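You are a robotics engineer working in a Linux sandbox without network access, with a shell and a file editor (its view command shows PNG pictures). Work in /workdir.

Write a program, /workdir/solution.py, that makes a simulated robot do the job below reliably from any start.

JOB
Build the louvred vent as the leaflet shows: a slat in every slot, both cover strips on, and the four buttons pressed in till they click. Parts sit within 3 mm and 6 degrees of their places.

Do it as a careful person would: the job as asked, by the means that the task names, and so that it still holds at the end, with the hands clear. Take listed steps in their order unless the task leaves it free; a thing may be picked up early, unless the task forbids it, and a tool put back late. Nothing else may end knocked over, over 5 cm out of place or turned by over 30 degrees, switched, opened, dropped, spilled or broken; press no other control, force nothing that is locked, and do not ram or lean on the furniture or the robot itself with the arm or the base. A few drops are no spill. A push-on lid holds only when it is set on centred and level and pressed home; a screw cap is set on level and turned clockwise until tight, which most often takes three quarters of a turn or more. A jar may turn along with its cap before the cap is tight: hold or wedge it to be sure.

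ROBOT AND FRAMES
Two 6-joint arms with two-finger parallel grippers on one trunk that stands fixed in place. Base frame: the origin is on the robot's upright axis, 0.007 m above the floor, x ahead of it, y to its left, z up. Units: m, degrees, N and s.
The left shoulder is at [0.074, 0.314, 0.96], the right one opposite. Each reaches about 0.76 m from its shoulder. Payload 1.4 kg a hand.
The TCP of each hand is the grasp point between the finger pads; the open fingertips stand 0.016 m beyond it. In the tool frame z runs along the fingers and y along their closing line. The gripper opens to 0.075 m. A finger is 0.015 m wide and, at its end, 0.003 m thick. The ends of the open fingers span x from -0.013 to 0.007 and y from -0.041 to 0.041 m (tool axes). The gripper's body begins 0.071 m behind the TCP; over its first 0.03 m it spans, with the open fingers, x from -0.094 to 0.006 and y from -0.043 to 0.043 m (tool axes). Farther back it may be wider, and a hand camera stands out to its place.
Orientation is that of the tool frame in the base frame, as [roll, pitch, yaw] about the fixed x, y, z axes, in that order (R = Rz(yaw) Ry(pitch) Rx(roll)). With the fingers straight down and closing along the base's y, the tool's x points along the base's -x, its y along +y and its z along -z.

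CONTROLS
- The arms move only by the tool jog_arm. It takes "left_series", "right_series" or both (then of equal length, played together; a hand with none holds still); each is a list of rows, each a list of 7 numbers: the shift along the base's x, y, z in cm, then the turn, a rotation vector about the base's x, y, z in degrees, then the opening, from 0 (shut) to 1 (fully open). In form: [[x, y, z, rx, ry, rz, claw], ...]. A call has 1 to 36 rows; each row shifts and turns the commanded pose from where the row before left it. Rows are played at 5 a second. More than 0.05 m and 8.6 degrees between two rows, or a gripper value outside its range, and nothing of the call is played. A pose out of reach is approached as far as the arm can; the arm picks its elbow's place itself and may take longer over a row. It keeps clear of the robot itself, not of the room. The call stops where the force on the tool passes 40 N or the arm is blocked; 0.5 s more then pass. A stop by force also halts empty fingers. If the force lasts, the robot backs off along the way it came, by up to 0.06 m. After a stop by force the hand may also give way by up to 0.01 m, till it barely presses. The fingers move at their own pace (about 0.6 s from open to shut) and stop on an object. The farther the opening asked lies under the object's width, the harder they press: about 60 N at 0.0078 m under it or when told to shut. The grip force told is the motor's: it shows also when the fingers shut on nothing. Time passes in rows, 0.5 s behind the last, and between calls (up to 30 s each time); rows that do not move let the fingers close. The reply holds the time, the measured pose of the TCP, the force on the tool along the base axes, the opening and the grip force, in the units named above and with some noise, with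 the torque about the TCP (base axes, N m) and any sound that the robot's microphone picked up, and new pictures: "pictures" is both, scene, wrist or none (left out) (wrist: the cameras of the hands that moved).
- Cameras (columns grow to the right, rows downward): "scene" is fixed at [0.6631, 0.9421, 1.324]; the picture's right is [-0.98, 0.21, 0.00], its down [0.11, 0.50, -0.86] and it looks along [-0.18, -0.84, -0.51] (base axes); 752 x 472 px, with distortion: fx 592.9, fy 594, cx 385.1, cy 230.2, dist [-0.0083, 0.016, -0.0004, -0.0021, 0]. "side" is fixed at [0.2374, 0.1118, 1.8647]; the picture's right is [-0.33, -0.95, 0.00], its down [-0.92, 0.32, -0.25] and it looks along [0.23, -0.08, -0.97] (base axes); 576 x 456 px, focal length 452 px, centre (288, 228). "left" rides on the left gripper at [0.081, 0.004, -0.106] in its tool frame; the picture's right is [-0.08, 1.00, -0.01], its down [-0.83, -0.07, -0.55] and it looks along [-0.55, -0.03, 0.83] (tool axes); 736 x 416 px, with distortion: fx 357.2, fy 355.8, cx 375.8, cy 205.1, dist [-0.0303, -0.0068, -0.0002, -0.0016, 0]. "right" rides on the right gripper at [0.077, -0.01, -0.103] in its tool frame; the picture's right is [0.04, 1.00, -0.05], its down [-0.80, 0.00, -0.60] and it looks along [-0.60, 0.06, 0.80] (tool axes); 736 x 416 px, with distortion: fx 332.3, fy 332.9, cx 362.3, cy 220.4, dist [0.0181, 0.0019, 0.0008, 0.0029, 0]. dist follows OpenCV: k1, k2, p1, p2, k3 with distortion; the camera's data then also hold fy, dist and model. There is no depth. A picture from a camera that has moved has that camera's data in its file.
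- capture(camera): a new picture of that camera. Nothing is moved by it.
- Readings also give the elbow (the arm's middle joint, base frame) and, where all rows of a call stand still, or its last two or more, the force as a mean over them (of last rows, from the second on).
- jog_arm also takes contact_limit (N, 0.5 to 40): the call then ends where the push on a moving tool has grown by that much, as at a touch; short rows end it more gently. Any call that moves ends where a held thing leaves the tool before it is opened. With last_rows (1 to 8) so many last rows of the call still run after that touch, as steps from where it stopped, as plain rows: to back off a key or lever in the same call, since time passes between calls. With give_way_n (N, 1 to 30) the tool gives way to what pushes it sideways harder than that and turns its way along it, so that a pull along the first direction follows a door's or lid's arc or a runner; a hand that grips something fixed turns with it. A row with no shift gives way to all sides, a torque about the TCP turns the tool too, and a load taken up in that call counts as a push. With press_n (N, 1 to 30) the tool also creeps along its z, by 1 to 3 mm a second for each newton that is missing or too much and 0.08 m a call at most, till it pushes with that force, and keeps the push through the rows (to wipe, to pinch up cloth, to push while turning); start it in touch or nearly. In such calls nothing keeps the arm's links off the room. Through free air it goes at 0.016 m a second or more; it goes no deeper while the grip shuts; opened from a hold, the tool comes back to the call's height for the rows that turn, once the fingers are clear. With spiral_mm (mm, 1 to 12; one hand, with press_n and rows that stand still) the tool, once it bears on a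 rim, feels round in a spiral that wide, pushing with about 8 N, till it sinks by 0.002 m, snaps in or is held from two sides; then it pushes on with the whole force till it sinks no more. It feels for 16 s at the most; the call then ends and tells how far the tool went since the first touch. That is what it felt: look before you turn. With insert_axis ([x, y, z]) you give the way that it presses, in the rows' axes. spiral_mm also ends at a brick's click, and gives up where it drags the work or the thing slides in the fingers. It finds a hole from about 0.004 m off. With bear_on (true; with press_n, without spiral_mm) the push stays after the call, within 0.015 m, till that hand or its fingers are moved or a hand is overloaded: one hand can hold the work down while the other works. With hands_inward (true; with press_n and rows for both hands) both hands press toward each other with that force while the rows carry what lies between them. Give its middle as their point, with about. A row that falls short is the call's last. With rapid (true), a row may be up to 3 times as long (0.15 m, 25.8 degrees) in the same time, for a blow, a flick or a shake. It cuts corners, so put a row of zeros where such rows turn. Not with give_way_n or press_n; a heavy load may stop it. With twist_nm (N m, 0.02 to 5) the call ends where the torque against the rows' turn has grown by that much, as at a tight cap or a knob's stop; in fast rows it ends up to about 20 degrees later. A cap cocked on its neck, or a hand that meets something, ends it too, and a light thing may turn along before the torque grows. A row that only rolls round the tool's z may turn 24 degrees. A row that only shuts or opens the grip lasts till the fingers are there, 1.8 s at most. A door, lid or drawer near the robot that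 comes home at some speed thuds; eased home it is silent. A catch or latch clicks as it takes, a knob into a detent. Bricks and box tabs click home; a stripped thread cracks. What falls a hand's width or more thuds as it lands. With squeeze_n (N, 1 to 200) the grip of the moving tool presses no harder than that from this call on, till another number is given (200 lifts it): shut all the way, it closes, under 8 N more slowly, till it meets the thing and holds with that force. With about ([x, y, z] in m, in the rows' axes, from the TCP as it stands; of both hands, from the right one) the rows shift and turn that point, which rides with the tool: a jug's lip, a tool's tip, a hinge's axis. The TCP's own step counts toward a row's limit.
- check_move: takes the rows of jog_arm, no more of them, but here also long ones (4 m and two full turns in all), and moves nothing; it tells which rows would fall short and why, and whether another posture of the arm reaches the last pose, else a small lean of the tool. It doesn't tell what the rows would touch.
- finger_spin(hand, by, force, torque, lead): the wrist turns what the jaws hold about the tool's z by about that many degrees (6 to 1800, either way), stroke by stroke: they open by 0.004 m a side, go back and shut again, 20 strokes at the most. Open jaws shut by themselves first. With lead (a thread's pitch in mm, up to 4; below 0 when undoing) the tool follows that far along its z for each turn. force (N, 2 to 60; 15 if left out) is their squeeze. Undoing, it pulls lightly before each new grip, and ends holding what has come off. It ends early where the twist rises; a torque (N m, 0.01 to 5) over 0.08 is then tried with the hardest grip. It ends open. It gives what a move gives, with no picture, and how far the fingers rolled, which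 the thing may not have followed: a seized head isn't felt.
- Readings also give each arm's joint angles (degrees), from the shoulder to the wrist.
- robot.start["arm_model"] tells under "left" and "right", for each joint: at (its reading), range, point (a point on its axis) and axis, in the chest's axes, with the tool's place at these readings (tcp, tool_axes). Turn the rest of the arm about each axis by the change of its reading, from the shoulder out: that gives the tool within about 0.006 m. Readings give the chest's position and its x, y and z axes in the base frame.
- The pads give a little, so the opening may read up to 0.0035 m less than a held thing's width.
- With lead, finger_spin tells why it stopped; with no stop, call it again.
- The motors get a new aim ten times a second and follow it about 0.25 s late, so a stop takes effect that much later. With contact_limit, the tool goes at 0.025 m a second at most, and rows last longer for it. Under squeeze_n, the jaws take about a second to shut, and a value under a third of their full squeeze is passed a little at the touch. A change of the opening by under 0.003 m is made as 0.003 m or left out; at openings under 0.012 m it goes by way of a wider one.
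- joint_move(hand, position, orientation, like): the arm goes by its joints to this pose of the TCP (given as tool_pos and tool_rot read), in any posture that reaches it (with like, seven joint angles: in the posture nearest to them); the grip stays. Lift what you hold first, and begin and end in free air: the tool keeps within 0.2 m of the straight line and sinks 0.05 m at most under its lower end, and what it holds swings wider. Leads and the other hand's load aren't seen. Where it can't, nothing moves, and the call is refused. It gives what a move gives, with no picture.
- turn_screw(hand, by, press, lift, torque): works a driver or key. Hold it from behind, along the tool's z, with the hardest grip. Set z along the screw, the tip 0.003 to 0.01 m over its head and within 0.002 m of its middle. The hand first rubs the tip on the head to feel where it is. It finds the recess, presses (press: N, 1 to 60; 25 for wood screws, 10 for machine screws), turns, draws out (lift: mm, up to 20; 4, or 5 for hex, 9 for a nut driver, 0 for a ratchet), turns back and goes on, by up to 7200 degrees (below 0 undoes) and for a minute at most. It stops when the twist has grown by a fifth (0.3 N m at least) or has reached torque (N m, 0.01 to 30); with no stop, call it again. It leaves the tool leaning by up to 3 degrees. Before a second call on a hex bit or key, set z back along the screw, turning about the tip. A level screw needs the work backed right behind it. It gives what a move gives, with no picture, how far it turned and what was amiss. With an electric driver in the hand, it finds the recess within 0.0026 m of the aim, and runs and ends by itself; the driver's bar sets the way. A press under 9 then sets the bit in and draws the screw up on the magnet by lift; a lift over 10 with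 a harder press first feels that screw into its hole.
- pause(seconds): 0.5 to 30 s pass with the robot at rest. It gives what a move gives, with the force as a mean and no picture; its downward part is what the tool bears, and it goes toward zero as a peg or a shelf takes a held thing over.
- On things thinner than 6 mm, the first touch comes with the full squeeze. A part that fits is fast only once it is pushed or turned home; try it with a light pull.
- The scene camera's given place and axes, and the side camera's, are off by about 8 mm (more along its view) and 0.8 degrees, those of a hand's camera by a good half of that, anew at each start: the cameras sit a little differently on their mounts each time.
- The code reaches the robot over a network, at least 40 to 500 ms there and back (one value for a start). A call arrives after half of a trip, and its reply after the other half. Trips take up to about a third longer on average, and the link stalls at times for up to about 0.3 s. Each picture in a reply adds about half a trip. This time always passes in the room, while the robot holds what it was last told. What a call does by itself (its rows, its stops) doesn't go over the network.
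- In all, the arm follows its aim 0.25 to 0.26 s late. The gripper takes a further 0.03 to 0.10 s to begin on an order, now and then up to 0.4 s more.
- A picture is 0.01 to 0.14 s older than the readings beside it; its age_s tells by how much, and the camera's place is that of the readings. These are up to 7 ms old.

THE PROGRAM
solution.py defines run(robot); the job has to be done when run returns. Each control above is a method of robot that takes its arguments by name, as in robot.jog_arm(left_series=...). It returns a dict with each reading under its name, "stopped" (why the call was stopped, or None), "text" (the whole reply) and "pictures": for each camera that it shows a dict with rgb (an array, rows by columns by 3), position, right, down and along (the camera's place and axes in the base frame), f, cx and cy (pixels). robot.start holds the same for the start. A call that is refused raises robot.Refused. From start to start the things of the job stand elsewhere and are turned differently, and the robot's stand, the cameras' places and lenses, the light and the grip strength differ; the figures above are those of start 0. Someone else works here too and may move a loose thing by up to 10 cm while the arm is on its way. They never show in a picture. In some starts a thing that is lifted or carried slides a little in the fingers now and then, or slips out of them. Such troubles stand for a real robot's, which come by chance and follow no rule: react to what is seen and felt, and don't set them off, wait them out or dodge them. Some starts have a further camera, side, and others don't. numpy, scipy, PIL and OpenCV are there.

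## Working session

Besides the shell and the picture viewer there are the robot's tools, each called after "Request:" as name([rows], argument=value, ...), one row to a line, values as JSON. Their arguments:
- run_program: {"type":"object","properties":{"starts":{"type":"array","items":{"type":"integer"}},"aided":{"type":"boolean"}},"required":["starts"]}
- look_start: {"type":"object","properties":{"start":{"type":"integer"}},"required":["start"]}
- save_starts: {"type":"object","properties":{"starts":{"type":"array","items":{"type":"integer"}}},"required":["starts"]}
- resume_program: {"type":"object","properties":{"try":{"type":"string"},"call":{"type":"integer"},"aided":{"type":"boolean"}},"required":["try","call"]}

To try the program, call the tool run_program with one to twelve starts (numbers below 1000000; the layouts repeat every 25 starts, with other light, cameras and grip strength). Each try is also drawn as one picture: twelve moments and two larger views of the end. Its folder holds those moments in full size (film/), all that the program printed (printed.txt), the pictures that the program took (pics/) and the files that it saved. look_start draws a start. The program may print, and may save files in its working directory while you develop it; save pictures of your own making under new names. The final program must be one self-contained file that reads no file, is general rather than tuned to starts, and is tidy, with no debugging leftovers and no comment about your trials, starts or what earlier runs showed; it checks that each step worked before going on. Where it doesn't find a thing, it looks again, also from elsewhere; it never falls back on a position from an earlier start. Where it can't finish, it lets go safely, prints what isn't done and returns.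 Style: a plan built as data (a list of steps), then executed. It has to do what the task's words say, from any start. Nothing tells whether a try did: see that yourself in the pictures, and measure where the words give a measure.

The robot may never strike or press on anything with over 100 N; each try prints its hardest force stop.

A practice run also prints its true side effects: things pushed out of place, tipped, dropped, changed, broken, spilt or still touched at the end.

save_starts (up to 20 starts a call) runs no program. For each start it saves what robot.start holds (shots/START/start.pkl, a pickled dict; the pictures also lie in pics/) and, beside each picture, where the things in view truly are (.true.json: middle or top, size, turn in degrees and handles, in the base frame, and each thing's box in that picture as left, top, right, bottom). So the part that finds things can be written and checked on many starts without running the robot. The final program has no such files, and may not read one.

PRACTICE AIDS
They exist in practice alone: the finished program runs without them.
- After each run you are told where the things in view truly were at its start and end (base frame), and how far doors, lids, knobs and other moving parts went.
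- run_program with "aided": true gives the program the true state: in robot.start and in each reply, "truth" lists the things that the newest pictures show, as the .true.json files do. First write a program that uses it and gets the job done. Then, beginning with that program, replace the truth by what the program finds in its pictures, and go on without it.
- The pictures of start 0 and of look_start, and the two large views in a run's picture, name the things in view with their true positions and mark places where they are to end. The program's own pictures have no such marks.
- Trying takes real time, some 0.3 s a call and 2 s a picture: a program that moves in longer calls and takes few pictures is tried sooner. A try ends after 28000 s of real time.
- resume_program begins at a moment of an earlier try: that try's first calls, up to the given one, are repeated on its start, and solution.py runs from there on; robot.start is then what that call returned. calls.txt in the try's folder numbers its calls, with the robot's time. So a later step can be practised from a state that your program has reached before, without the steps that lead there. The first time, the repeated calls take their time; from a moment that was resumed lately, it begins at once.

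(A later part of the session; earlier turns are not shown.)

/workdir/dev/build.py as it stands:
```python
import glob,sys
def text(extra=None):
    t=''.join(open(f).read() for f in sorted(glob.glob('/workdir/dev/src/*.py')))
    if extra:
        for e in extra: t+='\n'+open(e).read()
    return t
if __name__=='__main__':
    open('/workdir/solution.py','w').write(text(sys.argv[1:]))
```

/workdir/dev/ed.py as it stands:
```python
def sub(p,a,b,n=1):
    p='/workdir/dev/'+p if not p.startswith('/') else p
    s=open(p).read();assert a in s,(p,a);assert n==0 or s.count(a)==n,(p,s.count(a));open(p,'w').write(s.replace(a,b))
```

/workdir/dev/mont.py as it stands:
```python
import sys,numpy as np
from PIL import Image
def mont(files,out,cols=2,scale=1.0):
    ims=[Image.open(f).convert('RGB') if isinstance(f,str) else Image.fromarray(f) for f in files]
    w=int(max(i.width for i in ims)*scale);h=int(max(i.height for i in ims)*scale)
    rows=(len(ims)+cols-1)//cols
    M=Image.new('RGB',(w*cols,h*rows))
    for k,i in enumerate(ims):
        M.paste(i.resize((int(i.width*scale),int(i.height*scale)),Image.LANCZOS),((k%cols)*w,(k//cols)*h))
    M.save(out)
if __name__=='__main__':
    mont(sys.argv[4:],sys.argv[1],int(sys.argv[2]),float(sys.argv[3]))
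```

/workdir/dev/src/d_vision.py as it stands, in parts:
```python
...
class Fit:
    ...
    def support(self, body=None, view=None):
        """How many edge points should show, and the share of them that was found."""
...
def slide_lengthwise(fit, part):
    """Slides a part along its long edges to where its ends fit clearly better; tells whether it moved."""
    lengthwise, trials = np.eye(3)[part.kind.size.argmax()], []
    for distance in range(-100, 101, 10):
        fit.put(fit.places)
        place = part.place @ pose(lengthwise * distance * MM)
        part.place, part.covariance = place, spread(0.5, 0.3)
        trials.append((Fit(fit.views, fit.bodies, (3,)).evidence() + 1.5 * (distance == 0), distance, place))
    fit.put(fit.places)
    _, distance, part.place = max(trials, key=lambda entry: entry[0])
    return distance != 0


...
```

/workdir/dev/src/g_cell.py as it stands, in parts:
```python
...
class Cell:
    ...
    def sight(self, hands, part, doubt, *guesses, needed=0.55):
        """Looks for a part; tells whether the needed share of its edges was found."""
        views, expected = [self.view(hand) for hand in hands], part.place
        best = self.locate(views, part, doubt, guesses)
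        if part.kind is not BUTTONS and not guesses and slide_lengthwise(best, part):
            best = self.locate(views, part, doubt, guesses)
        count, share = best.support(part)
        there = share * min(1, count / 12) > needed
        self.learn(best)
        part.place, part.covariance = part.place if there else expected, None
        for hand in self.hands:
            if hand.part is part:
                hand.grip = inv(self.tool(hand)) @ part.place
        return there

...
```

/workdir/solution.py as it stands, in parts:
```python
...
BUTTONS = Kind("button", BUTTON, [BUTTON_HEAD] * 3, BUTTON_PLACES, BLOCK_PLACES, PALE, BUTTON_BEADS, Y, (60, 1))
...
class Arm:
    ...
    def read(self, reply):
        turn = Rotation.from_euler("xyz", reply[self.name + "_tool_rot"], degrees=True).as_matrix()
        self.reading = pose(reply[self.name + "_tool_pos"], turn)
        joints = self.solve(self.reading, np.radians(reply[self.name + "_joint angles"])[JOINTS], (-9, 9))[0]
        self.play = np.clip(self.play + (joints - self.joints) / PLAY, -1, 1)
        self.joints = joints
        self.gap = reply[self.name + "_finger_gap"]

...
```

View /tmp/m.png

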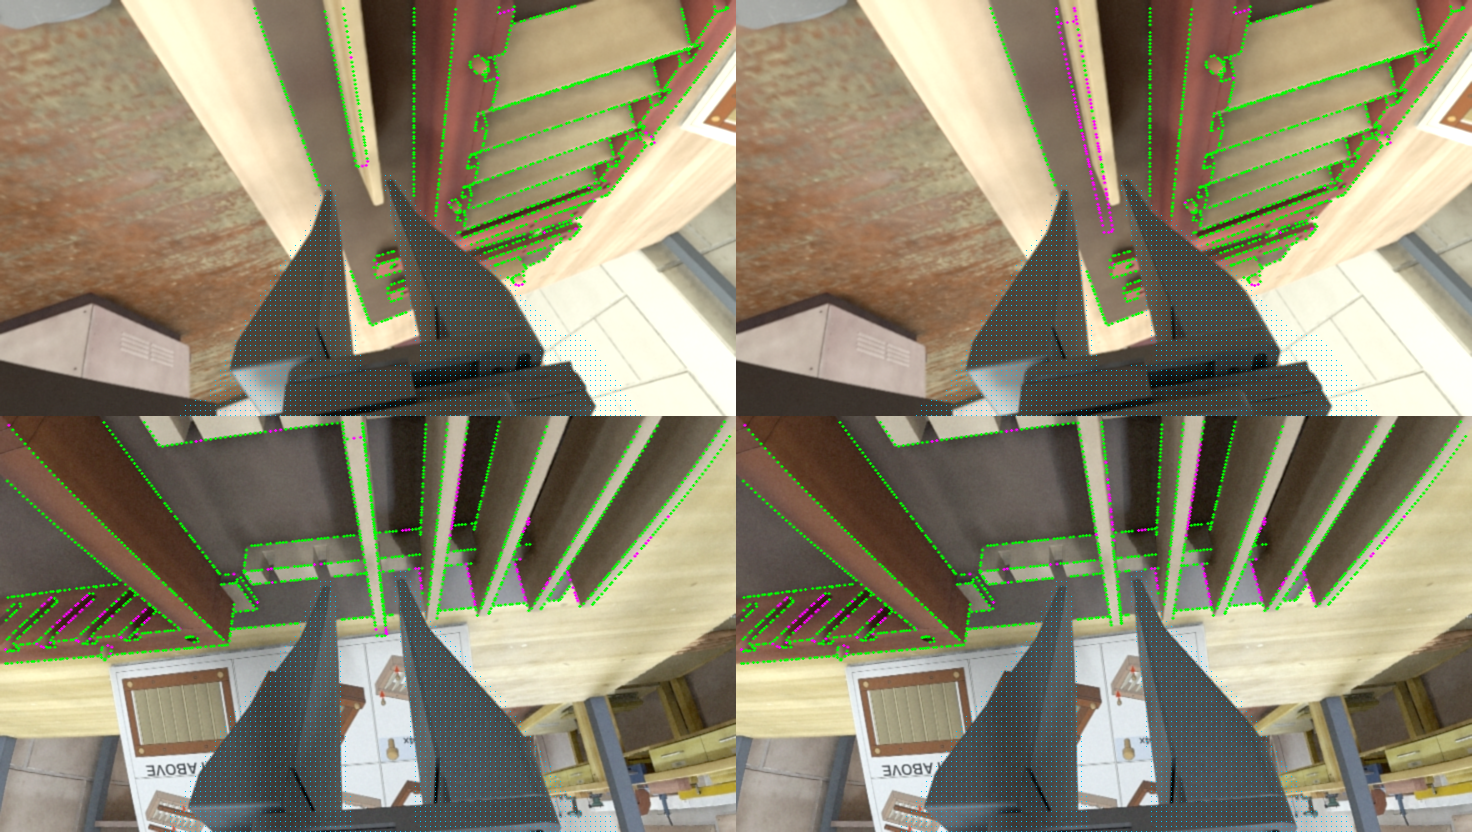

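```bash
cd /workdir/dev && python3 - <<'E'
exec(open('ed.py').read())
sub('src/g_cell.py','''        if part.kind is not BUTTONS and not guesses and slide_lengthwise(best, part):''','''        if part.kind is not BUTTONS and not guesses and best.support(part)[1] < 0.73 and slide_lengthwise(best, part):''')
sub('src/d_vision.py','''1.5 * (distance == 0)''','''3 * (distance == 0)''')
E
cd /workdir; python3 dev/build.py; awk 'length>120' solution.py; python3 dev/unused.py; grep -n "sight\b\|Cell.sight" dev/dry.py | head -5; python3 dev/build.py dev/hook.py; cat dev/cfg.txt
```

```text
unused defs ['run']
unused names {'_'} set()
moving {'self'}
undefined set()
44:    def sight(s,hands,part,doubt,*g,**k): return True
dict(extra='x_moved.py')
```

Request:
run_program(starts=[16,10,7], aided=true)

```text
start 16: the program ran to its end; ended at 985 s after 434 calls; force stops 0; side effects: none; picture: runs/033_start16/film.png
truly, at the start (base frame, m): louvre slat middle [0.563, 0.336, 0.773], turned 88.0 degrees; louvre slat middle [0.562, 0.304, 0.773], turned 88.0 degrees; louvre slat middle [0.561, 0.272, 0.773], turned 88.0 degrees; louvre slat middle [0.56, 0.24, 0.773], turned 88.0 degrees; louvre slat middle [0.559, 0.208, 0.773], turned -92.0 degrees; louvre slat middle [0.558, 0.176, 0.773], turned 88.0 degrees; louvre slat middle [0.557, 0.144, 0.773], turned 88.0 degrees; cover strip middle [0.537, -0.228, 0.759], turned -170.0 degrees; cover strip middle [0.521, -0.298, 0.759], turned -177.0 degrees; beech button middle [0.456, -0.387, 0.765], turned 51.0 degrees; beech button middle [0.506, -0.388, 0.765], turned -13.0 degrees; beech button middle [0.556, -0.39, 0.765], turned -160.0 degrees; beech button middle [0.606, -0.391, 0.765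], turned 167.0 degrees
truly, at the end (base frame, m): louvre slat middle [0.555, 0.058, 0.768], turned -92.0 degrees; louvre slat middle [0.553, 0.026, 0.768], turned -92.0 degrees; louvre slat middle [0.553, -0.006, 0.768], turned -92.0 degrees; louvre slat middle [0.552, -0.038, 0.768], turned -92.0 degrees; louvre slat middle [0.551, -0.07, 0.768], turned 88.0 degrees; louvre slat middle [0.55, -0.102, 0.768], turned -92.0 degrees; louvre slat middle [0.549, -0.134, 0.768], turned -92.0 degrees; cover strip middle [0.634, -0.04, 0.793], turned -92.0 degrees; cover strip middle [0.469, -0.035, 0.793], turned -92.0 degrees; beech button middle [0.473, 0.083, 0.795], turned 97.0 degrees; beech button middle [0.466, -0.153, 0.795], turned 17.0 degrees; beech button middle [0.63, -0.158, 0.795], turned -130.0 degrees; beech button middle [0.637, 0.078, 0.795], turned -134.0 degrees
cover strip 1: a strip is not where it was
cover strip 2: a strip is not where it was
button 2: a button is not where it was
button 4: a button is not where it was
LEFT []

start 10: the program ran to its end; ended at 1057 s after 416 calls; force stops 0; side effects: none; picture: runs/033_start10/film.png
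truly, at the start (base frame, m): louvre slat middle [0.563, 0.245, 0.773], turned 89.0 degrees; louvre slat middle [0.562, 0.213, 0.773], turned 89.0 degrees; louvre slat middle [0.561, 0.181, 0.773], turned 89.0 degrees; louvre slat middle [0.56, 0.149, 0.773], turned 89.0 degrees; louvre slat middle [0.559, 0.117, 0.773], turned 89.0 degrees; louvre slat middle [0.559, 0.085, 0.773], turned 89.0 degrees; louvre slat middle [0.558, 0.053, 0.773], turned 89.0 degrees; cover strip middle [0.541, -0.323, 0.759], turned 170.0 degrees; cover strip middle [0.55, -0.399, 0.759], turned 175.0 degrees; beech button middle [0.459, -0.479, 0.765], turned 86.0 degrees; beech button middle [0.509, -0.48, 0.765], turned -12.0 degrees; beech button middle [0.559, -0.481, 0.765], turned 64.0 degrees; beech button middle [0.609, -0.483, 0.765], turned 35.0 degrees; louvre frame middle [0.553, -0.129, 0.771], turned -91.0 degrees; louvre jig board middle [0.543, -0.129, 0.747], turned -91.0 degrees
truly, at the end (base frame, m): louvre slat middle [0.555, -0.033, 0.768], turned -91.0 degrees; louvre slat middle [0.555, -0.065, 0.768], turned -91.0 degrees; louvre slat middle [0.554, -0.097, 0.768], turned -91.0 degrees; louvre slat middle [0.553, -0.129, 0.768], turned -91.0 degrees; louvre slat middle [0.552, -0.161, 0.768], turned -91.0 degrees; louvre slat middle [0.551, -0.193, 0.768], turned -91.0 degrees; louvre slat middle [0.551, -0.225, 0.768], turned -91.0 degrees; cover strip middle [0.635, -0.131, 0.793], turned -92.0 degrees; cover strip middle [0.471, -0.127, 0.793], turned -92.0 degrees; beech button middle [0.474, -0.009, 0.795], turned 143.0 degrees; beech button middle [0.468, -0.245, 0.795], turned 14.0 degrees; beech button middle [0.632, -0.249, 0.795], turned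 89.0 degrees; beech button middle [0.638, -0.013, 0.795], turned 85.0 degrees; louvre frame middle [0.553, -0.129, 0.771], turned -91.0 degrees; louvre jig board middle [0.543, -0.129, 0.747], turned -91.0 degrees
slat 6: a slat is not where it was
slat 7: a slat is not where it was
cover strip 1: a strip is not where it was
cover strip 2: a strip is not where it was
button 3: a button is not where it was
LEFT []

start 7: the program ran to its end; ended at 1167 s after 434 calls; force stops 0; side effects: none; picture: runs/033_start7/film.png
truly, at the start (base frame, m): louvre slat middle [0.545, 0.312, 0.777], turned 93.0 degrees; louvre slat middle [0.546, 0.28, 0.777], turned 93.0 degrees; louvre slat middle [0.548, 0.248, 0.777], turned 93.0 degrees; louvre slat middle [0.55, 0.216, 0.777], turned -86.0 degrees; louvre slat middle [0.552, 0.184, 0.777], turned 93.0 degrees; louvre slat middle [0.554, 0.152, 0.777], turned 93.0 degrees; louvre slat middle [0.556, 0.12, 0.777], turned -87.0 degrees; cover strip middle [0.583, -0.263, 0.763], turned -168.0 degrees; cover strip middle [0.579, -0.348, 0.763], turned -171.0 degrees; beech button middle [0.504, -0.418, 0.77], turned 15.0 degrees; beech button middle [0.554, -0.415, 0.77], turned 113.0 degrees; beech button middle [0.604, -0.412, 0.77], turned 172.0 degrees; beech button middle [0.654, -0.409, 0.77], turned 76.0 degrees
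truly, at the end (base frame, m): louvre slat middle [0.562, 0.034, 0.773], turned -87.0 degrees; louvre slat middle [0.563, 0.003, 0.773], turned -87.0 degrees; louvre slat middle [0.565, -0.029, 0.773], turned -87.0 degrees; louvre slat middle [0.567, -0.061, 0.773], turned 93.0 degrees; louvre slat middle [0.569, -0.093, 0.773], turned -87.0 degrees; louvre slat middle [0.571, -0.125, 0.773], turned -87.0 degrees; louvre slat middle [0.573, -0.157, 0.773], turned 93.0 degrees; cover strip middle [0.649, -0.056, 0.797], turned -87.0 degrees; cover strip middle [0.485, -0.066, 0.797], turned -87.0 degrees; beech button middle [0.478, 0.052, 0.799], turned 76.0 degrees; beech button middle [0.493, -0.184, 0.799], turned 138.0 degrees; beech button middle [0.656, -0.174, 0.799], turned -157.0 degrees; beech button middle [0.642, 0.062, 0.799], turned 123.0 degrees
slat 3: a slat is not where it was
slat 4: a slat is not where it was
slat 7: a slat is not where it was
cover strip 1: a strip is not where it was
cover strip 2: a strip is not where it was
button 3: a button is not where it was
button 4: a button is not where it was
LEFT []
```

```bash
cd /workdir; echo "dict()" > dev/cfg.txt; python3 dev/build.py; cp solution.py dev/final_034.py; awk 'length>120' solution.py; grep -n -i "open(\|pickle\|dev/\|debug\|trial run\|start [0-9]\|earlier\|todo\|truth" solution.py; grep -n "print(" solution.py; grep -n "#" solution.py | grep -v -- "-------" | cut -c1-170; diff dev/final_030.py solution.py
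```

```text
2111:            print(f"{name}: {trouble}")
2117:    print("Not done: " + ", ".join(step.name for step in left) if left else "The vent is built.")
212:# Sizes in mm. The jig's axes: origin on the board under the frame's middle,
213:# x along the slats away from the robot, y to the left, z up.
226:FINGER_END = np.array([[7.0, 0.0, 16.0], [-4.3, 0.0, 16.0]])     # front and back corner, in the tool's axes
228:SIGHT = np.array([-np.sin(18 * DEG), 0, np.cos(18 * DEG)])     # a hand camera's clearest line, in the tool's axes
329:        self.vagueness = (3, 15) if shape is BUTTON else (6, 4)     # of a first guess at its place: mm, degrees
358:BOLD_REACH = 22     # a wider search heeds only the outlines of frame and board
361:# Usual look of each material: log brightness, log red/green, log green/blue.
817:SLACK = np.array([0.15, 0.42, 0.3, 0.3, 0.22, 0.22]) * DEG     # how far friction holds a joint back
818:STIFFNESS = np.array([80.0, 80.0, 80.0, 10.0, 10.0, 10.0])     # N m per radian
819:STRAIGHT = 14 * DEG     # the elbow's reading at full stretch
841:        self.limits[0, 2] = STRAIGHT + 13 * DEG     # a straighter elbow follows its aim poorly
938:# A hand's errors, in rows of six: joint offsets, sag per N m, backlash, the twist about the shoulder
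939:# by which the arm was trued up, and its camera's twist about the TCP.
948:TRUEING_LIMIT = 0.15     # near full stretch the trueing shrinks, so that it turns no joint by more than this
967:        self.failures = 0     # with the present grip
1667:# A slat's own axes: x along it, y through its faces, z toward the edge by which it is held.
1783:    stop = 30 if slot is SLOT_PLACES[0] else 18     # at the first slot the end rail is in the fingers' way
1839:# A strip's own axes: x across it, y along it, z up through its holes.
1842:STRIP_GRASPS = [(0.043, (-35, -65, -90), (20, 27, 33, 39)),     # opening, places along it, leans: usual and tight
1946:            put_down(cell, cell.holder())     # within the other hand's reach
1959:# A button's own axes: z up along its stem, from the underside of its head.
1961:GRIPPED_PUSHES = (3, 8, 12, 16)     # beyond these the pads slide on the head
1963:RELAYS = BUTTON_PLACES[2:]     # both hands reach these holes
1964:HALF_IN = 11.0     # at this height (mm) the hole guides the stem, and the catch is still out of reach
665a666,678
> def slide_lengthwise(fit, part):
>     """Slides a part along its long edges to where its ends fit clearly better; tells whether it moved."""
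>     lengthwise, trials = np.eye(3)[part.kind.size.argmax()], []
>     for distance in range(-100, 101, 10):
>         fit.put(fit.places)
>         place = part.place @ pose(lengthwise * distance * MM)
>         part.place, part.covariance = place, spread(0.5, 0.3)
>         trials.append((Fit(fit.views, fit.bodies, (3,)).evidence() + 3 * (distance == 0), distance, place))
>     fit.put(fit.places)
>     _, distance, part.place = max(trials, key=lambda entry: entry[0])
>     return distance != 0
> 
> 
1380,1385c1393,1395
<     def sight(self, hands, part, doubt, *guesses, needed=0.55):
<         """Looks for a part where it should be, then farther off and where it might be.
< 
<         Tells whether the needed share of its edges was found.
<         """
<         views, expected, part.covariance = [self.view(hand) for hand in hands], part.place, doubt
---
>     def locate(self, views, part, doubt, guesses):
>         """The best fit of a part: where it should be, farther off, or where it might be."""
>         expected, part.covariance = part.place, doubt
1402c1412,1420
<         count, share = best.put(best.places).support(part)
---
>         return best.put(best.places)
> 
>     def sight(self, hands, part, doubt, *guesses, needed=0.55):
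>         """Looks for a part; tells whether the needed share of its edges was found."""
>         views, expected = [self.view(hand) for hand in hands], part.place
>         best = self.locate(views, part, doubt, guesses)
>         if part.kind is not BUTTONS and not guesses and best.support(part)[1] < 0.73 and slide_lengthwise(best, part):
>             best = self.locate(views, part, doubt, guesses)
>         count, share = best.support(part)
```

Request:
run_program(starts=[7216,51000,8301,99902,412503,6104,28305,700106,1532,86033,250059,3360], aided=false)

```text
start 7216: the program ran to its end; ended at 914 s after 426 calls; force stops 0; side effects: none; picture: runs/034_start7216/film.png
truly, at the start (base frame, m): louvre slat middle [0.563, 0.336, 0.773], turned 88.0 degrees; louvre slat middle [0.562, 0.304, 0.773], turned 88.0 degrees; louvre slat middle [0.561, 0.272, 0.773], turned 88.0 degrees; louvre slat middle [0.56, 0.24, 0.773], turned 88.0 degrees; louvre slat middle [0.559, 0.208, 0.773], turned -92.0 degrees; louvre slat middle [0.558, 0.176, 0.773], turned 88.0 degrees; louvre slat middle [0.557, 0.144, 0.773], turned 88.0 degrees; cover strip middle [0.537, -0.228, 0.759], turned -170.0 degrees; cover strip middle [0.521, -0.298, 0.759], turned -177.0 degrees; beech button middle [0.456, -0.387, 0.765], turned 51.0 degrees; beech button middle [0.506, -0.388, 0.765], turned -13.0 degrees; beech button middle [0.556, -0.39, 0.765], turned -160.0 degrees; beech button middle [0.606, -0.391, 0.765], turned 167.0 degrees
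truly, at the end (base frame, m): louvre slat middle [0.554, 0.058, 0.768], turned -92.0 degrees; louvre slat middle [0.554, 0.026, 0.768], turned -92.0 degrees; louvre slat middle [0.553, -0.006, 0.768], turned -92.0 degrees; louvre slat middle [0.552, -0.038, 0.768], turned -92.0 degrees; louvre slat middle [0.55, -0.07, 0.768], turned 88.0 degrees; louvre slat middle [0.55, -0.102, 0.768], turned -92.0 degrees; louvre slat middle [0.549, -0.134, 0.768], turned -92.0 degrees; cover strip middle [0.634, -0.04, 0.793], turned -92.0 degrees; cover strip middle [0.47, -0.035, 0.793], turned -92.0 degrees; beech button middle [0.473, 0.083, 0.795], turned 98.0 degrees; beech button middle [0.466, -0.153, 0.795], turned 17.0 degrees; beech button middle [0.63, -0.158, 0.795], turned -130.0 degrees; beech button middle [0.637, 0.078, 0.795], turned -133.0 degrees
The vent is built.

start 51000: the program ran to its end; ended at 969 s after 445 calls; force stops 0; side effects: none; picture: runs/034_start51000/film.png
truly, at the start (base frame, m): louvre slat middle [0.496, 0.471, 0.77], turned 96.0 degrees; louvre slat middle [0.5, 0.439, 0.77], turned 96.0 degrees; louvre slat middle [0.503, 0.407, 0.77], turned 96.0 degrees; louvre slat middle [0.507, 0.375, 0.77], turned 96.0 degrees; louvre slat middle [0.51, 0.343, 0.77], turned 96.0 degrees; louvre slat middle [0.514, 0.312, 0.77], turned 96.0 degrees; louvre slat middle [0.517, 0.28, 0.77], turned 96.0 degrees; cover strip middle [0.562, -0.108, 0.756], turned -170.0 degrees; cover strip middle [0.554, -0.192, 0.756], turned -170.0 degrees; beech button middle [0.491, -0.26, 0.762], turned 94.0 degrees; beech button middle [0.54, -0.255, 0.762], turned -25.0 degrees; beech button middle [0.59, -0.249,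 0.762], turned -38.0 degrees; beech button middle [0.64, -0.244, 0.762], turned -54.0 degrees
truly, at the end (base frame, m): louvre slat middle [0.526, 0.194, 0.765], turned -84.0 degrees; louvre slat middle [0.53, 0.162, 0.765], turned -84.0 degrees; louvre slat middle [0.533, 0.13, 0.765], turned -84.0 degrees; louvre slat middle [0.537, 0.099, 0.765], turned -84.0 degrees; louvre slat middle [0.54, 0.067, 0.765], turned -84.0 degrees; louvre slat middle [0.544, 0.035, 0.765], turned -84.0 degrees; louvre slat middle [0.547, 0.003, 0.765], turned -84.0 degrees; cover strip middle [0.618, 0.108, 0.79], turned -84.0 degrees; cover strip middle [0.455, 0.09, 0.79], turned -84.0 degrees; beech button middle [0.443, 0.207, 0.791], turned 144.0 degrees; beech button middle [0.468, -0.027, 0.791], turned 4.0 degrees; beech button middle [0.631, -0.01, 0.791], turned -18.0 degrees; beech button middle [0.606, 0.225, 0.791], turned 6.0 degrees; louvre frame middle [0.537, 0.099, 0.768], turned -84.0 degrees
The vent is built.

start 8301: the program ran to its end; ended at 1200 s after 466 calls; force stops 0; side effects: none; picture: runs/034_start8301/film.png
truly, at the start (base frame, m): louvre slat middle [0.519, 0.424, 0.778], turned 97.0 degrees; louvre slat middle [0.523, 0.392, 0.778], turned 97.0 degrees; louvre slat middle [0.526, 0.361, 0.778], turned 97.0 degrees; louvre slat middle [0.53, 0.329, 0.778], turned 97.0 degrees; louvre slat middle [0.534, 0.297, 0.778], turned 97.0 degrees; louvre slat middle [0.537, 0.265, 0.778], turned 97.0 degrees; louvre slat middle [0.541, 0.233, 0.778], turned -83.0 degrees; cover strip middle [0.583, -0.148, 0.764], turned -170.0 degrees; cover strip middle [0.584, -0.238, 0.764], turned -178.0 degrees; beech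 button middle [0.518, -0.307, 0.77], turned -171.0 degrees; beech button middle [0.568, -0.301, 0.77], turned -169.0 degrees; beech button middle [0.617, -0.295, 0.77], turned 24.0 degrees; beech button middle [0.667, -0.29, 0.77], turned 36.0 degrees
truly, at the end (base frame, m): louvre slat middle [0.551, 0.148, 0.773], turned -84.0 degrees; louvre slat middle [0.554, 0.116, 0.773], turned -84.0 degrees; louvre slat middle [0.559, 0.084, 0.773], turned -84.0 degrees; louvre slat middle [0.562, 0.052, 0.773], turned -84.0 degrees; louvre slat middle [0.566, 0.021, 0.773], turned -84.0 degrees; louvre slat middle [0.569, -0.011, 0.773], turned -84.0 degrees; louvre slat middle [0.573, -0.043, 0.773], turned 96.0 degrees; cover strip middle [0.643, 0.062, 0.798], turned -84.0 degrees; cover strip middle [0.48, 0.044, 0.798], turned -84.0 degrees; beech button middle [0.467, 0.161, 0.799], turned -122.0 degrees; beech button middle [0.494, -0.074, 0.799], turned -140.0 degrees; beech button middle [0.657, -0.055, 0.799], turned 56.0 degrees; beech button middle [0.63, 0.179, 0.799], turned 95.0 degrees
cover strip 1: a strip slipped out of the right hand
The vent is built.

start 99902: the program ran to its end; ended at 965 s after 405 calls; force stops 0; side effects: none; picture: runs/034_start99902/film.png
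truly, at the start (base frame, m): louvre slat middle [0.535, 0.285, 0.782], turned 92.0 degrees; louvre slat middle [0.536, 0.253, 0.782], turned 92.0 degrees; louvre slat middle [0.537, 0.221, 0.782], turned 92.0 degrees; louvre slat middle [0.538, 0.189, 0.782], turned 92.0 degrees; louvre slat middle [0.539, 0.157, 0.782], turned 92.0 degrees; louvre slat middle [0.541, 0.125, 0.782], turned 92.0 degrees; louvre slat middle [0.542, 0.093, 0.782], turned 92.0 degrees; cover strip middle [0.529, -0.289, 0.768], turned 173.0 degrees; cover strip middle [0.523, -0.363, 0.768], turned -177.0 degrees; beech button middle [0.476, -0.443, 0.774], turned -140.0 degrees; beech button middle [0.526, -0.442, 0.774], turned 148.0 degrees; beech button middle [0.576, -0.44, 0.774], turned -162.0 degrees; beech button middle [0.626, -0.438, 0.774], turned 104.0 degrees
truly, at the end (base frame, m): louvre slat middle [0.545, 0.007, 0.777], turned -88.0 degrees; louvre slat middle [0.546, -0.025, 0.777], turned -88.0 degrees; louvre slat middle [0.547, -0.057, 0.777], turned -88.0 degrees; louvre slat middle [0.549, -0.089, 0.777], turned -88.0 degrees; louvre slat middle [0.55, -0.121, 0.777], turned -88.0 degrees; louvre slat middle [0.551, -0.153, 0.777], turned -88.0 degrees; louvre slat middle [0.552, -0.185, 0.777], turned -88.0 degrees; cover strip middle [0.631, -0.086, 0.802], turned -88.0 degrees; cover strip middle [0.466, -0.092, 0.802], turned -88.0 degrees; beech button middle [0.462, 0.026, 0.803], turned -80.0 degrees; beech button middle [0.471, -0.21, 0.803], turned 179.0 degrees; beech button middle [0.635, -0.203, 0.803], turned -132.0 degrees; beech button middle [0.626, 0.033, 0.803], turned 153.0 degrees; louvre frame middle [0.549, -0.089, 0.78], turned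 -88.0 degrees
The vent is built.

start 412503: the program ran to its end; ended at 1047 s after 461 calls; force stops 0; side effects: none; picture: runs/034_start412503/film.png
truly, at the start (base frame, m): louvre slat middle [0.538, 0.421, 0.782], turned 95.0 degrees; louvre slat middle [0.541, 0.389, 0.782], turned 95.0 degrees; louvre slat middle [0.543, 0.357, 0.782], turned 95.0 degrees; louvre slat middle [0.546, 0.325, 0.782], turned 95.0 degrees; louvre slat middle [0.548, 0.293, 0.782], turned 95.0 degrees; louvre slat middle [0.551, 0.262, 0.782], turned 95.0 degrees; louvre slat middle [0.553, 0.23, 0.782], turned 95.0 degrees; cover strip middle [0.589, -0.136, 0.768], turned -178.0 degrees; cover strip middle [0.567, -0.207, 0.768], turned -174.0 degrees; beech button middle [0.511, -0.309, 0.774], turned -23.0 degrees; beech button middle [0.56, -0.305, 0.774], turned 89.0 degrees; beech button middle [0.61, -0.302, 0.774], turned 57.0 degrees; beech button middle [0.66, -0.298, 0.774], turned 18.0 degrees
truly, at the end (base frame, m): louvre slat middle [0.56, 0.144, 0.777], turned -85.0 degrees; louvre slat middle [0.562, 0.112, 0.777], turned -85.0 degrees; louvre slat middle [0.565, 0.08, 0.777], turned -85.0 degrees; louvre slat middle [0.568, 0.048, 0.777], turned -85.0 degrees; louvre slat middle [0.57, 0.016, 0.777], turned -85.0 degrees; louvre slat middle [0.573, -0.016, 0.777], turned -85.0 degrees; louvre slat middle [0.576, -0.048, 0.777], turned -85.0 degrees; cover strip middle [0.649, 0.055, 0.802], turned 94.0 degrees; cover strip middle [0.486, 0.041, 0.802], turned -86.0 degrees; beech button middle [0.476, 0.159, 0.804], turned 31.0 degrees; beech button middle [0.495, -0.076, 0.804], turned 124.0 degrees; beech button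 middle [0.659, -0.063, 0.804], turned 79.0 degrees; beech button middle [0.64, 0.172, 0.804], turned 65.0 degrees
slat 7: the slat is not home
cover strip 1: a strip slipped out of the right hand
The vent is built.

start 6104: the program ran to its end; ended at 999 s after 430 calls; force stops 0; side effects: none; picture: runs/034_start6104/film.png
truly, at the start (base frame, m): louvre slat middle [0.565, 0.384, 0.775], turned 88.0 degrees; louvre slat middle [0.564, 0.352, 0.775], turned 88.0 degrees; louvre slat middle [0.563, 0.32, 0.775], turned 88.0 degrees; louvre slat middle [0.562, 0.288, 0.775], turned 88.0 degrees; louvre slat middle [0.561, 0.256, 0.775], turned 88.0 degrees; louvre slat middle [0.56, 0.224, 0.775], turned 88.0 degrees; louvre slat middle [0.559, 0.192, 0.775], turned 88.0 degrees; cover strip middle [0.514, -0.187, 0.761], turned -168.0 degrees; cover strip middle [0.545, -0.266, 0.761], turned -177.0 degrees; beech button middle [0.458, -0.339, 0.767], turned -58.0 degrees; beech button middle [0.508, -0.341, 0.767], turned 73.0 degrees; beech button middle [0.558, -0.342, 0.767], turned -1.0 degrees; beech button middle [0.608, -0.344, 0.767], turned -94.0 degrees; louvre frame middle [0.553, 0.01, 0.773], turned -92.0 degrees; louvre jig board middle [0.543, 0.01, 0.749], turned -92.0 degrees
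truly, at the end (base frame, m): louvre slat middle [0.556, 0.106, 0.77], turned -92.0 degrees; louvre slat middle [0.555, 0.074, 0.77], turned -92.0 degrees; louvre slat middle [0.554, 0.042, 0.77], turned -92.0 degrees; louvre slat middle [0.554, 0.01, 0.77], turned -92.0 degrees; louvre slat middle [0.552, -0.022, 0.77], turned -92.0 degrees; louvre slat middle [0.552, -0.054, 0.77], turned -92.0 degrees; louvre slat middle [0.55, -0.086, 0.77], turned -92.0 degrees; cover strip middle [0.635, 0.008, 0.795], turned -92.0 degrees; cover strip middle [0.471, 0.013, 0.795], turned -92.0 degrees; beech button middle [0.475, 0.13, 0.796], turned -8.0 degrees; beech button middle [0.468, -0.106, 0.796], turned 105.0 degrees; beech button middle [0.632, -0.11, 0.796], turned 19.0 degrees; beech button middle [0.639, 0.126, 0.796], turned -25.0 degrees
slat 3: a slat slipped out of the left hand
slat 3: the right hand was stopped: stopped in row 1 (left hand): the held thing left the tool; the commanded pose is now the measured one
The vent is built.

start 28305: the program ran to its end; ended at 1009 s after 458 calls; force stops 0; side effects: none; picture: runs/034_start28305/film.png
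truly, at the start (base frame, m): louvre slat middle [0.565, 0.356, 0.78], turned 90.0 degrees; louvre slat middle [0.565, 0.324, 0.78], turned 90.0 degrees; louvre slat middle [0.565, 0.292, 0.78], turned 90.0 degrees; louvre slat middle [0.565, 0.26, 0.78], turned 90.0 degrees; louvre slat middle [0.565, 0.228, 0.78], turned 90.0 degrees; louvre slat middle [0.565, 0.196, 0.78], turned 90.0 degrees; louvre slat middle [0.565, 0.164, 0.78], turned 90.0 degrees; cover strip middle [0.542, -0.225, 0.766], turned -167.0 degrees; cover strip middle [0.566, -0.294, 0.766], turned -173.0 degrees; beech button middle [0.48, -0.37, 0.772], turned -174.0 degrees; beech button middle [0.53, -0.37, 0.772], turned -72.0 degrees; beech button middle [0.58, -0.37, 0.772], turned 54.0 degrees; beech button middle [0.63, -0.37, 0.772], turned 19.0 degrees
truly, at the end (base frame, m): louvre slat middle [0.565, 0.078, 0.775], turned 90.0 degrees; louvre slat middle [0.565, 0.046, 0.775], turned -90.0 degrees; louvre slat middle [0.565, 0.014, 0.775], turned -90.0 degrees; louvre slat middle [0.565, -0.018, 0.775], turned -90.0 degrees; louvre slat middle [0.566, -0.05, 0.775], turned -90.0 degrees; louvre slat middle [0.565, -0.082, 0.775], turned -90.0 degrees; louvre slat middle [0.565, -0.114, 0.775], turned -90.0 degrees; cover strip middle [0.647, -0.018, 0.8], turned -90.0 degrees; cover strip middle [0.483, -0.018, 0.8], turned -90.0 degrees; beech button middle [0.483, 0.1, 0.802], turned -127.0 degrees; beech button middle [0.483, -0.136, 0.802], turned -39.0 degrees; beech button middle [0.647, -0.136, 0.802], turned 81.0 degrees; beech button middle [0.647, 0.1, 0.802], turned 79.0 degrees
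slat 3: the slat is not home
slat 4: the slat is not home
slat 7: a slat slipped out of the left hand
The vent is built.

start 700106: the program ran to its end; ended at 1002 s after 441 calls; force stops 0; side effects: none; picture: runs/034_start700106/film.png
truly, at the start (base frame, m): louvre slat middle [0.565, 0.389, 0.781], turned 88.0 degrees; louvre slat middle [0.564, 0.357, 0.781], turned 88.0 degrees; louvre slat middle [0.563, 0.325, 0.781], turned 88.0 degrees; louvre slat middle [0.562, 0.293, 0.781], turned 88.0 degrees; louvre slat middle [0.56, 0.261, 0.781], turned 88.0 degrees; louvre slat middle [0.559, 0.229, 0.781], turned 88.0 degrees; louvre slat middle [0.558, 0.197, 0.781], turned 88.0 degrees; cover strip middle [0.535, -0.179, 0.767], turned -175.0 degrees; cover strip middle [0.533, -0.267, 0.767], turned 176.0 degrees; beech button middle [0.452, -0.333, 0.773], turned -94.0 degrees; beech button middle [0.502, -0.335, 0.773], turned -47.0 degrees; beech button middle [0.552, -0.337, 0.773], turned -158.0 degrees; beech button middle [0.602, -0.339, 0.773], turned -97.0 degrees; louvre frame middle [0.551, 0.015, 0.779], turned -92.0 degrees; louvre jig board middle [0.541, 0.016, 0.755], turned -92.0 degrees
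truly, at the end (base frame, m): louvre slat middle [0.555, 0.111, 0.776], turned -92.0 degrees; louvre slat middle [0.553, 0.079, 0.776], turned -92.0 degrees; louvre slat middle [0.552, 0.047, 0.776], turned -92.0 degrees; louvre slat middle [0.551, 0.015, 0.776], turned -92.0 degrees; louvre slat middle [0.549, -0.017, 0.776], turned -92.0 degrees; louvre slat middle [0.548, -0.049, 0.776], turned -92.0 degrees; louvre slat middle [0.547, -0.081, 0.776], turned -92.0 degrees; cover strip middle [0.633, 0.012, 0.801], turned -92.0 degrees; cover strip middle [0.469, 0.018, 0.801], turned -92.0 degrees; beech button middle [0.473, 0.136, 0.802], turned -45.0 degrees; beech button middle [0.464, -0.1, 0.802], turned -16.0 degrees; beech button middle [0.628, -0.106, 0.802], turned -138.0 degrees; beech button middle [0.637, 0.13, 0.802], turned -38.0 degrees
The vent is built.

start 1532: the program ran to its end; ended at 949 s after 413 calls; force stops 0; side effects: none; picture: runs/034_start1532/film.png
truly, at the start (base frame, m): louvre slat middle [0.545, 0.312, 0.777], turned 93.0 degrees; louvre slat middle [0.546, 0.28, 0.777], turned 93.0 degrees; louvre slat middle [0.548, 0.248, 0.777], turned 93.0 degrees; louvre slat middle [0.55, 0.216, 0.777], turned -86.0 degrees; louvre slat middle [0.552, 0.184, 0.777], turned 93.0 degrees; louvre slat middle [0.554, 0.152, 0.777], turned 93.0 degrees; louvre slat middle [0.556, 0.12, 0.777], turned -87.0 degrees; cover strip middle [0.583, -0.263, 0.763], turned -168.0 degrees; cover strip middle [0.579, -0.348, 0.763], turned -171.0 degrees; beech button middle [0.504, -0.418, 0.77], turned 15.0 degrees; beech button middle [0.554, -0.415, 0.77], turned 113.0 degrees; beech button middle [0.604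, -0.412, 0.77], turned 172.0 degrees; beech button middle [0.654, -0.409, 0.77], turned 76.0 degrees
truly, at the end (base frame, m): louvre slat middle [0.561, 0.034, 0.773], turned -87.0 degrees; louvre slat middle [0.563, 0.002, 0.773], turned -87.0 degrees; louvre slat middle [0.565, -0.03, 0.773], turned -87.0 degrees; louvre slat middle [0.566, -0.061, 0.773], turned 93.0 degrees; louvre slat middle [0.569, -0.093, 0.773], turned -87.0 degrees; louvre slat middle [0.571, -0.125, 0.773], turned -87.0 degrees; louvre slat middle [0.573, -0.157, 0.773], turned 93.0 degrees; cover strip middle [0.649, -0.056, 0.797], turned -87.0 degrees; cover strip middle [0.485, -0.066, 0.797], turned -87.0 degrees; beech button middle [0.478, 0.052, 0.799], turned 75.0 degrees; beech button middle [0.492, -0.184, 0.799], turned 141.0 degrees; beech button middle [0.656, -0.174, 0.799], turned -157.0 degrees; beech button middle [0.642, 0.061, 0.799], turned 129.0 degrees
The vent is built.

start 86033: the program ran to its end; ended at 1071 s after 417 calls; force stops 0; side effects: none; picture: runs/034_start86033/film.png
truly, at the start (base frame, m): louvre slat middle [0.53, 0.374, 0.768], turned 94.0 degrees; louvre slat middle [0.532, 0.342, 0.768], turned 94.0 degrees; louvre slat middle [0.534, 0.31, 0.768], turned 94.0 degrees; louvre slat middle [0.537, 0.278, 0.768], turned 94.0 degrees; louvre slat middle [0.539, 0.247, 0.768], turned 94.0 degrees; louvre slat middle [0.541, 0.215, 0.768], turned 94.0 degrees; louvre slat middle [0.543, 0.183, 0.768], turned 94.0 degrees; cover strip middle [0.549, -0.209, 0.754], turned -164.0 degrees; cover strip middle [0.569, -0.283, 0.754], turned -166.0 degrees; beech button middle [0.494, -0.356, 0.761], turned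 54.0 degrees; beech button middle [0.544, -0.352, 0.761], turned -100.0 degrees; beech button middle [0.594, -0.349, 0.761], turned 33.0 degrees; beech button middle [0.643, -0.346, 0.761], turned -89.0 degrees; louvre frame middle [0.555, 0.001, 0.767], turned -86.0 degrees; louvre jig board middle [0.545, 0.0, 0.743], turned -86.0 degrees
truly, at the end (base frame, m): louvre slat middle [0.549, 0.097, 0.764], turned -86.0 degrees; louvre slat middle [0.551, 0.065, 0.764], turned -86.0 degrees; louvre slat middle [0.553, 0.033, 0.764], turned -86.0 degrees; louvre slat middle [0.555, 0.001, 0.764], turned -86.0 degrees; louvre slat middle [0.557, -0.031, 0.764], turned -86.0 degrees; louvre slat middle [0.56, -0.063, 0.764], turned -86.0 degrees; louvre slat middle [0.562, -0.095, 0.764], turned -86.0 degrees; cover strip middle [0.637, 0.007, 0.788], turned -86.0 degrees; cover strip middle [0.473, -0.004, 0.788], turned -86.0 degrees; beech button middle [0.465, 0.113, 0.79], turned 104.0 degrees; beech button middle [0.481, -0.122, 0.79], turned -75.0 degrees; beech button middle [0.645, -0.111, 0.79], turned 48.0 degrees; beech button middle [0.629, 0.125, 0.79], turned -27.0 degrees
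The vent is built.

start 250059: the program ran to its end; ended at 921 s after 431 calls; force stops 0; side effects: none; picture: runs/034_start250059/film.png
truly, at the start (base frame, m): louvre slat middle [0.526, 0.328, 0.78], turned 95.0 degrees; louvre slat middle [0.53, 0.296, 0.78], turned 95.0 degrees; louvre slat middle [0.533, 0.264, 0.78], turned 95.0 degrees; louvre slat middle [0.536, 0.232, 0.78], turned 95.0 degrees; louvre slat middle [0.539, 0.2, 0.78], turned 95.0 degrees; louvre slat middle [0.542, 0.168, 0.78], turned 95.0 degrees; louvre slat middle [0.545, 0.137, 0.78], turned 95.0 degrees; cover strip middle [0.552, -0.258, 0.766], turned -176.0 degrees; cover strip middle [0.58, -0.331, 0.766], turned -162.0 degrees; beech button middle [0.511, -0.403, 0.772], turned -7.0 degrees; beech button middle [0.56, -0.398, 0.772], turned -158.0 degrees; beech button middle [0.61, -0.394, 0.772], turned -13.0 degrees; beech button middle [0.66, -0.389, 0.772], turned -142.0 degrees
truly, at the end (base frame, m): louvre slat middle [0.552, 0.051, 0.775], turned -85.0 degrees; louvre slat middle [0.556, 0.019, 0.775], turned -85.0 degrees; louvre slat middle [0.558, -0.013, 0.775], turned -85.0 degrees; louvre slat middle [0.562, -0.045, 0.775], turned -85.0 degrees; louvre slat middle [0.565, -0.076, 0.775], turned -85.0 degrees; louvre slat middle [0.568, -0.108, 0.775], turned -85.0 degrees; louvre slat middle [0.571, -0.14, 0.775], turned -85.0 degrees; cover strip middle [0.643, -0.037, 0.8], turned -85.0 degrees; cover strip middle [0.48, -0.052, 0.8], turned -85.0 degrees; beech button middle [0.469, 0.065, 0.801], turned 55.0 degrees; beech button middle [0.491, -0.17, 0.801], turned -129.0 degrees; beech button middle [0.654, -0.154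, 0.801], turned 7.0 degrees; beech button middle [0.632, 0.081, 0.801], turned -83.0 degrees
The vent is built.

start 3360: the program ran to its end; ended at 1085 s after 429 calls; force stops 0; side effects: none; picture: runs/034_start3360/film.png
truly, at the start (base frame, m): louvre slat middle [0.563, 0.245, 0.773], turned 89.0 degrees; louvre slat middle [0.562, 0.213, 0.773], turned 89.0 degrees; louvre slat middle [0.561, 0.181, 0.773], turned 89.0 degrees; louvre slat middle [0.56, 0.149, 0.773], turned 89.0 degrees; louvre slat middle [0.559, 0.117, 0.773], turned 89.0 degrees; louvre slat middle [0.559, 0.085, 0.773], turned 89.0 degrees; louvre slat middle [0.558, 0.053, 0.773], turned 89.0 degrees; cover strip middle [0.541, -0.323, 0.759], turned 170.0 degrees; cover strip middle [0.55, -0.399, 0.759], turned 175.0 degrees; beech button middle [0.459, -0.479, 0.765], turned 86.0 degrees; beech button middle [0.509, -0.48, 0.765], turned -12.0 degrees; beech button middle [0.559, -0.481, 0.765], turned 64.0 degrees; beech button middle [0.609, -0.483, 0.765], turned 35.0 degrees; louvre frame middle [0.553, -0.129, 0.771], turned -91.0 degrees; louvre jig board middle [0.543, -0.129, 0.747], turned -91.0 degrees
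truly, at the end (base frame, m): louvre slat middle [0.555, -0.034, 0.768], turned -91.0 degrees; louvre slat middle [0.554, -0.066, 0.768], turned -91.0 degrees; louvre slat middle [0.554, -0.098, 0.768], turned -91.0 degrees; louvre slat middle [0.553, -0.13, 0.768], turned -91.0 degrees; louvre slat middle [0.552, -0.161, 0.768], turned -91.0 degrees; louvre slat middle [0.551, -0.193, 0.768], turned -91.0 degrees; louvre slat middle [0.55, -0.225, 0.768], turned -91.0 degrees; cover strip middle [0.635, -0.132, 0.793], turned -92.0 degrees; cover strip middle [0.471, -0.128, 0.793], turned -91.0 degrees; beech button middle [0.474, -0.009, 0.795], turned 141.0 degrees; beech button middle [0.468, -0.245, 0.795], turned 19.0 degrees; beech button middle [0.632, -0.249, 0.795], turned 89.0 degrees; beech button middle [0.638, -0.013, 0.795], turned 85.0 degrees; louvre frame middle [0.553, -0.129, 0.771], turned -91.0 degrees; louvre jig board middle [0.543, -0.129, 0.747], turned -91.0 degrees
slat 1: the slat is not home
The vent is built.
```

```bash
cd /workdir; sed -n 118,158p dev/src/g_cell.py; for s in 6104 28305; do python3 - <<E
L=[l.split() for l in open('runs/034_start$s/calls.txt')]
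s=''.join({'jog_arm':'j','capture':'c','joint_move':'M'}.get(l[3],'?') for l in L)
for i in range(0,300,100): print(i+1,s[i:i+100])
print([' '.join(l) for l in L if len(l)>4][:10])
E
done; ls runs/034_start28305/pics | grep png | sed -n 60,100p | tr '\n' ' '
```

```text
    # ------------------------------------------------------------ moving

    def take_in(self, reply):
        for hand in self.hands:
            hand.read(reply)
            if hand.part:
                hand.part.place = self.tool(hand) @ hand.grip
        self.clicks += len(re.findall("heard:.*(snap|click)", reply["text"]))
        return reply

    def send(self, hand, rows):
        """Plays rows; raises if they were cut short or a held part has gone."""
        for first in range(0, len(rows), 36):
            series = {hand.name + "_series": rows[first:first + 36]}
            reply = self.take_in(self.robot.jog_arm(pictures="none", **series))
            if reply["stopped"] or "out of reach" in reply["text"]:
                hand.lose_aim()
                self.take_in(self.robot.pause(seconds=0.5))
                self.check_grips()
                raise Setback(f"the {hand.name} hand was stopped: {reply['stopped'] or 'out of reach'}")
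            self.check_grips()
        if hand.joints[2] < STRAIGHT:
            self.anchor(hand)

    def check_grips(self):
        for hand in self.hands:
            if hand.part and hand.gap < 0.3 * hand.width:
                part, hand.part = hand.part, None
                part.known = self.other(hand).part is part
                hand.lose_aim()
                raise Setback(f"a {part.kind.name} slipped out of the {hand.name} hand")

    def anchor(self, hand):
        """Gives the arm an absolute command, so that its aim is known exactly and its elbow bends the right way."""
        aim, _ = hand.solve(hand.reading, np.clip(hand.joints, *hand.limits), hand.limits)
        told = hand.forward(aim)
        self.take_in(self.robot.joint_move(
            hand=hand.name, position=told[:3, 3].tolist(), like=np.degrees(np.insert(aim, 2, 0)).tolist(),
            orientation=Rotation.from_matrix(told[:3, :3]).as_euler("xyz", degrees=True).tolist()))
        hand.aim, hand.told, hand.adrift = aim, told, False

1 jMjMcjcjcjcjcjcjcjjcjcjcjcjcjcjcjcjcjcjcjjjjjjccjjjjjjjccjjjjccjjjccjcjjjjjjccjjjjjjccjjjccjjjccjcjj
101 jjj?jMjMcjcjcjcjjjjjjccjjjjjjccjjjjjjccjjjccjcjjjjjjccjjjjjjjjccjjjjccjjjccjcjjjjjjccjjjjjjjjccjjjjj
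201 ccjjjccjcjjjjjjccjjjjjjjccjjjjccjjjccjcjjjjjjjjccjjjjjjjccjjjjjjccjjjccjcjjjjjjjccjjjjjccjjjccjcjjjj
[]
1 jMjMcjcjcjcjcjcjcjjcjcjcjcjcjcjcjcjcjcjcjjjjjjccjjjjjjjccjjjjjccjjjccjcjjjjjjccjjjjjjccjjjccjjjccjcj
101 jjjjccjjjjjjjccjjjccjjjccjjcjjjjjjjjjjcjcjjjjjjccjjjjjjccjjjccjjjccjjcjjjjjjjcjcjjjjjjjjccjjjjjjccjj
201 jjccjjjccjcjjjjjjjccjjjjjjccjjjjccjjjccjcjjjjjccjjj?jjMjMcjcjcjcjjjjjjjjccjjjjjjjjjjccjjjjjjjccjjccj
[]
204_right.png 212_right.png 214_left.png 224_left.png 225_right.png 233_left.png 234_right.png 240_left.png 241_right.png 245_left.png 246_right.png 248_left.png 257_left.png 258_right.png 265_left.png 266_right.png 272_left.png 273_right.png 277_left.png 278_right.png 280_left.png 287_left.png 288_right.png 299_right.png 301_right.png 303_right.png 306_right.png 315_left.png 316_right.png 328_left.png 329_right.png 338_left.png 339_right.png 342_left.png 343_right.png 347_left.png 348_right.png 351_right.png 359_left.png 360_right.png 366_left.png 
```

```bash
cd /workdir/runs/034_start28305/pics; python3 /workdir/dev/mont.py /tmp/m.png 3 0.7 280_left.png 287_left.png 288_right.png 299_right.png 301_right.png 306_right.png 315_left.png 316_right.png 328_left.png
```

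```text
(no output)
```

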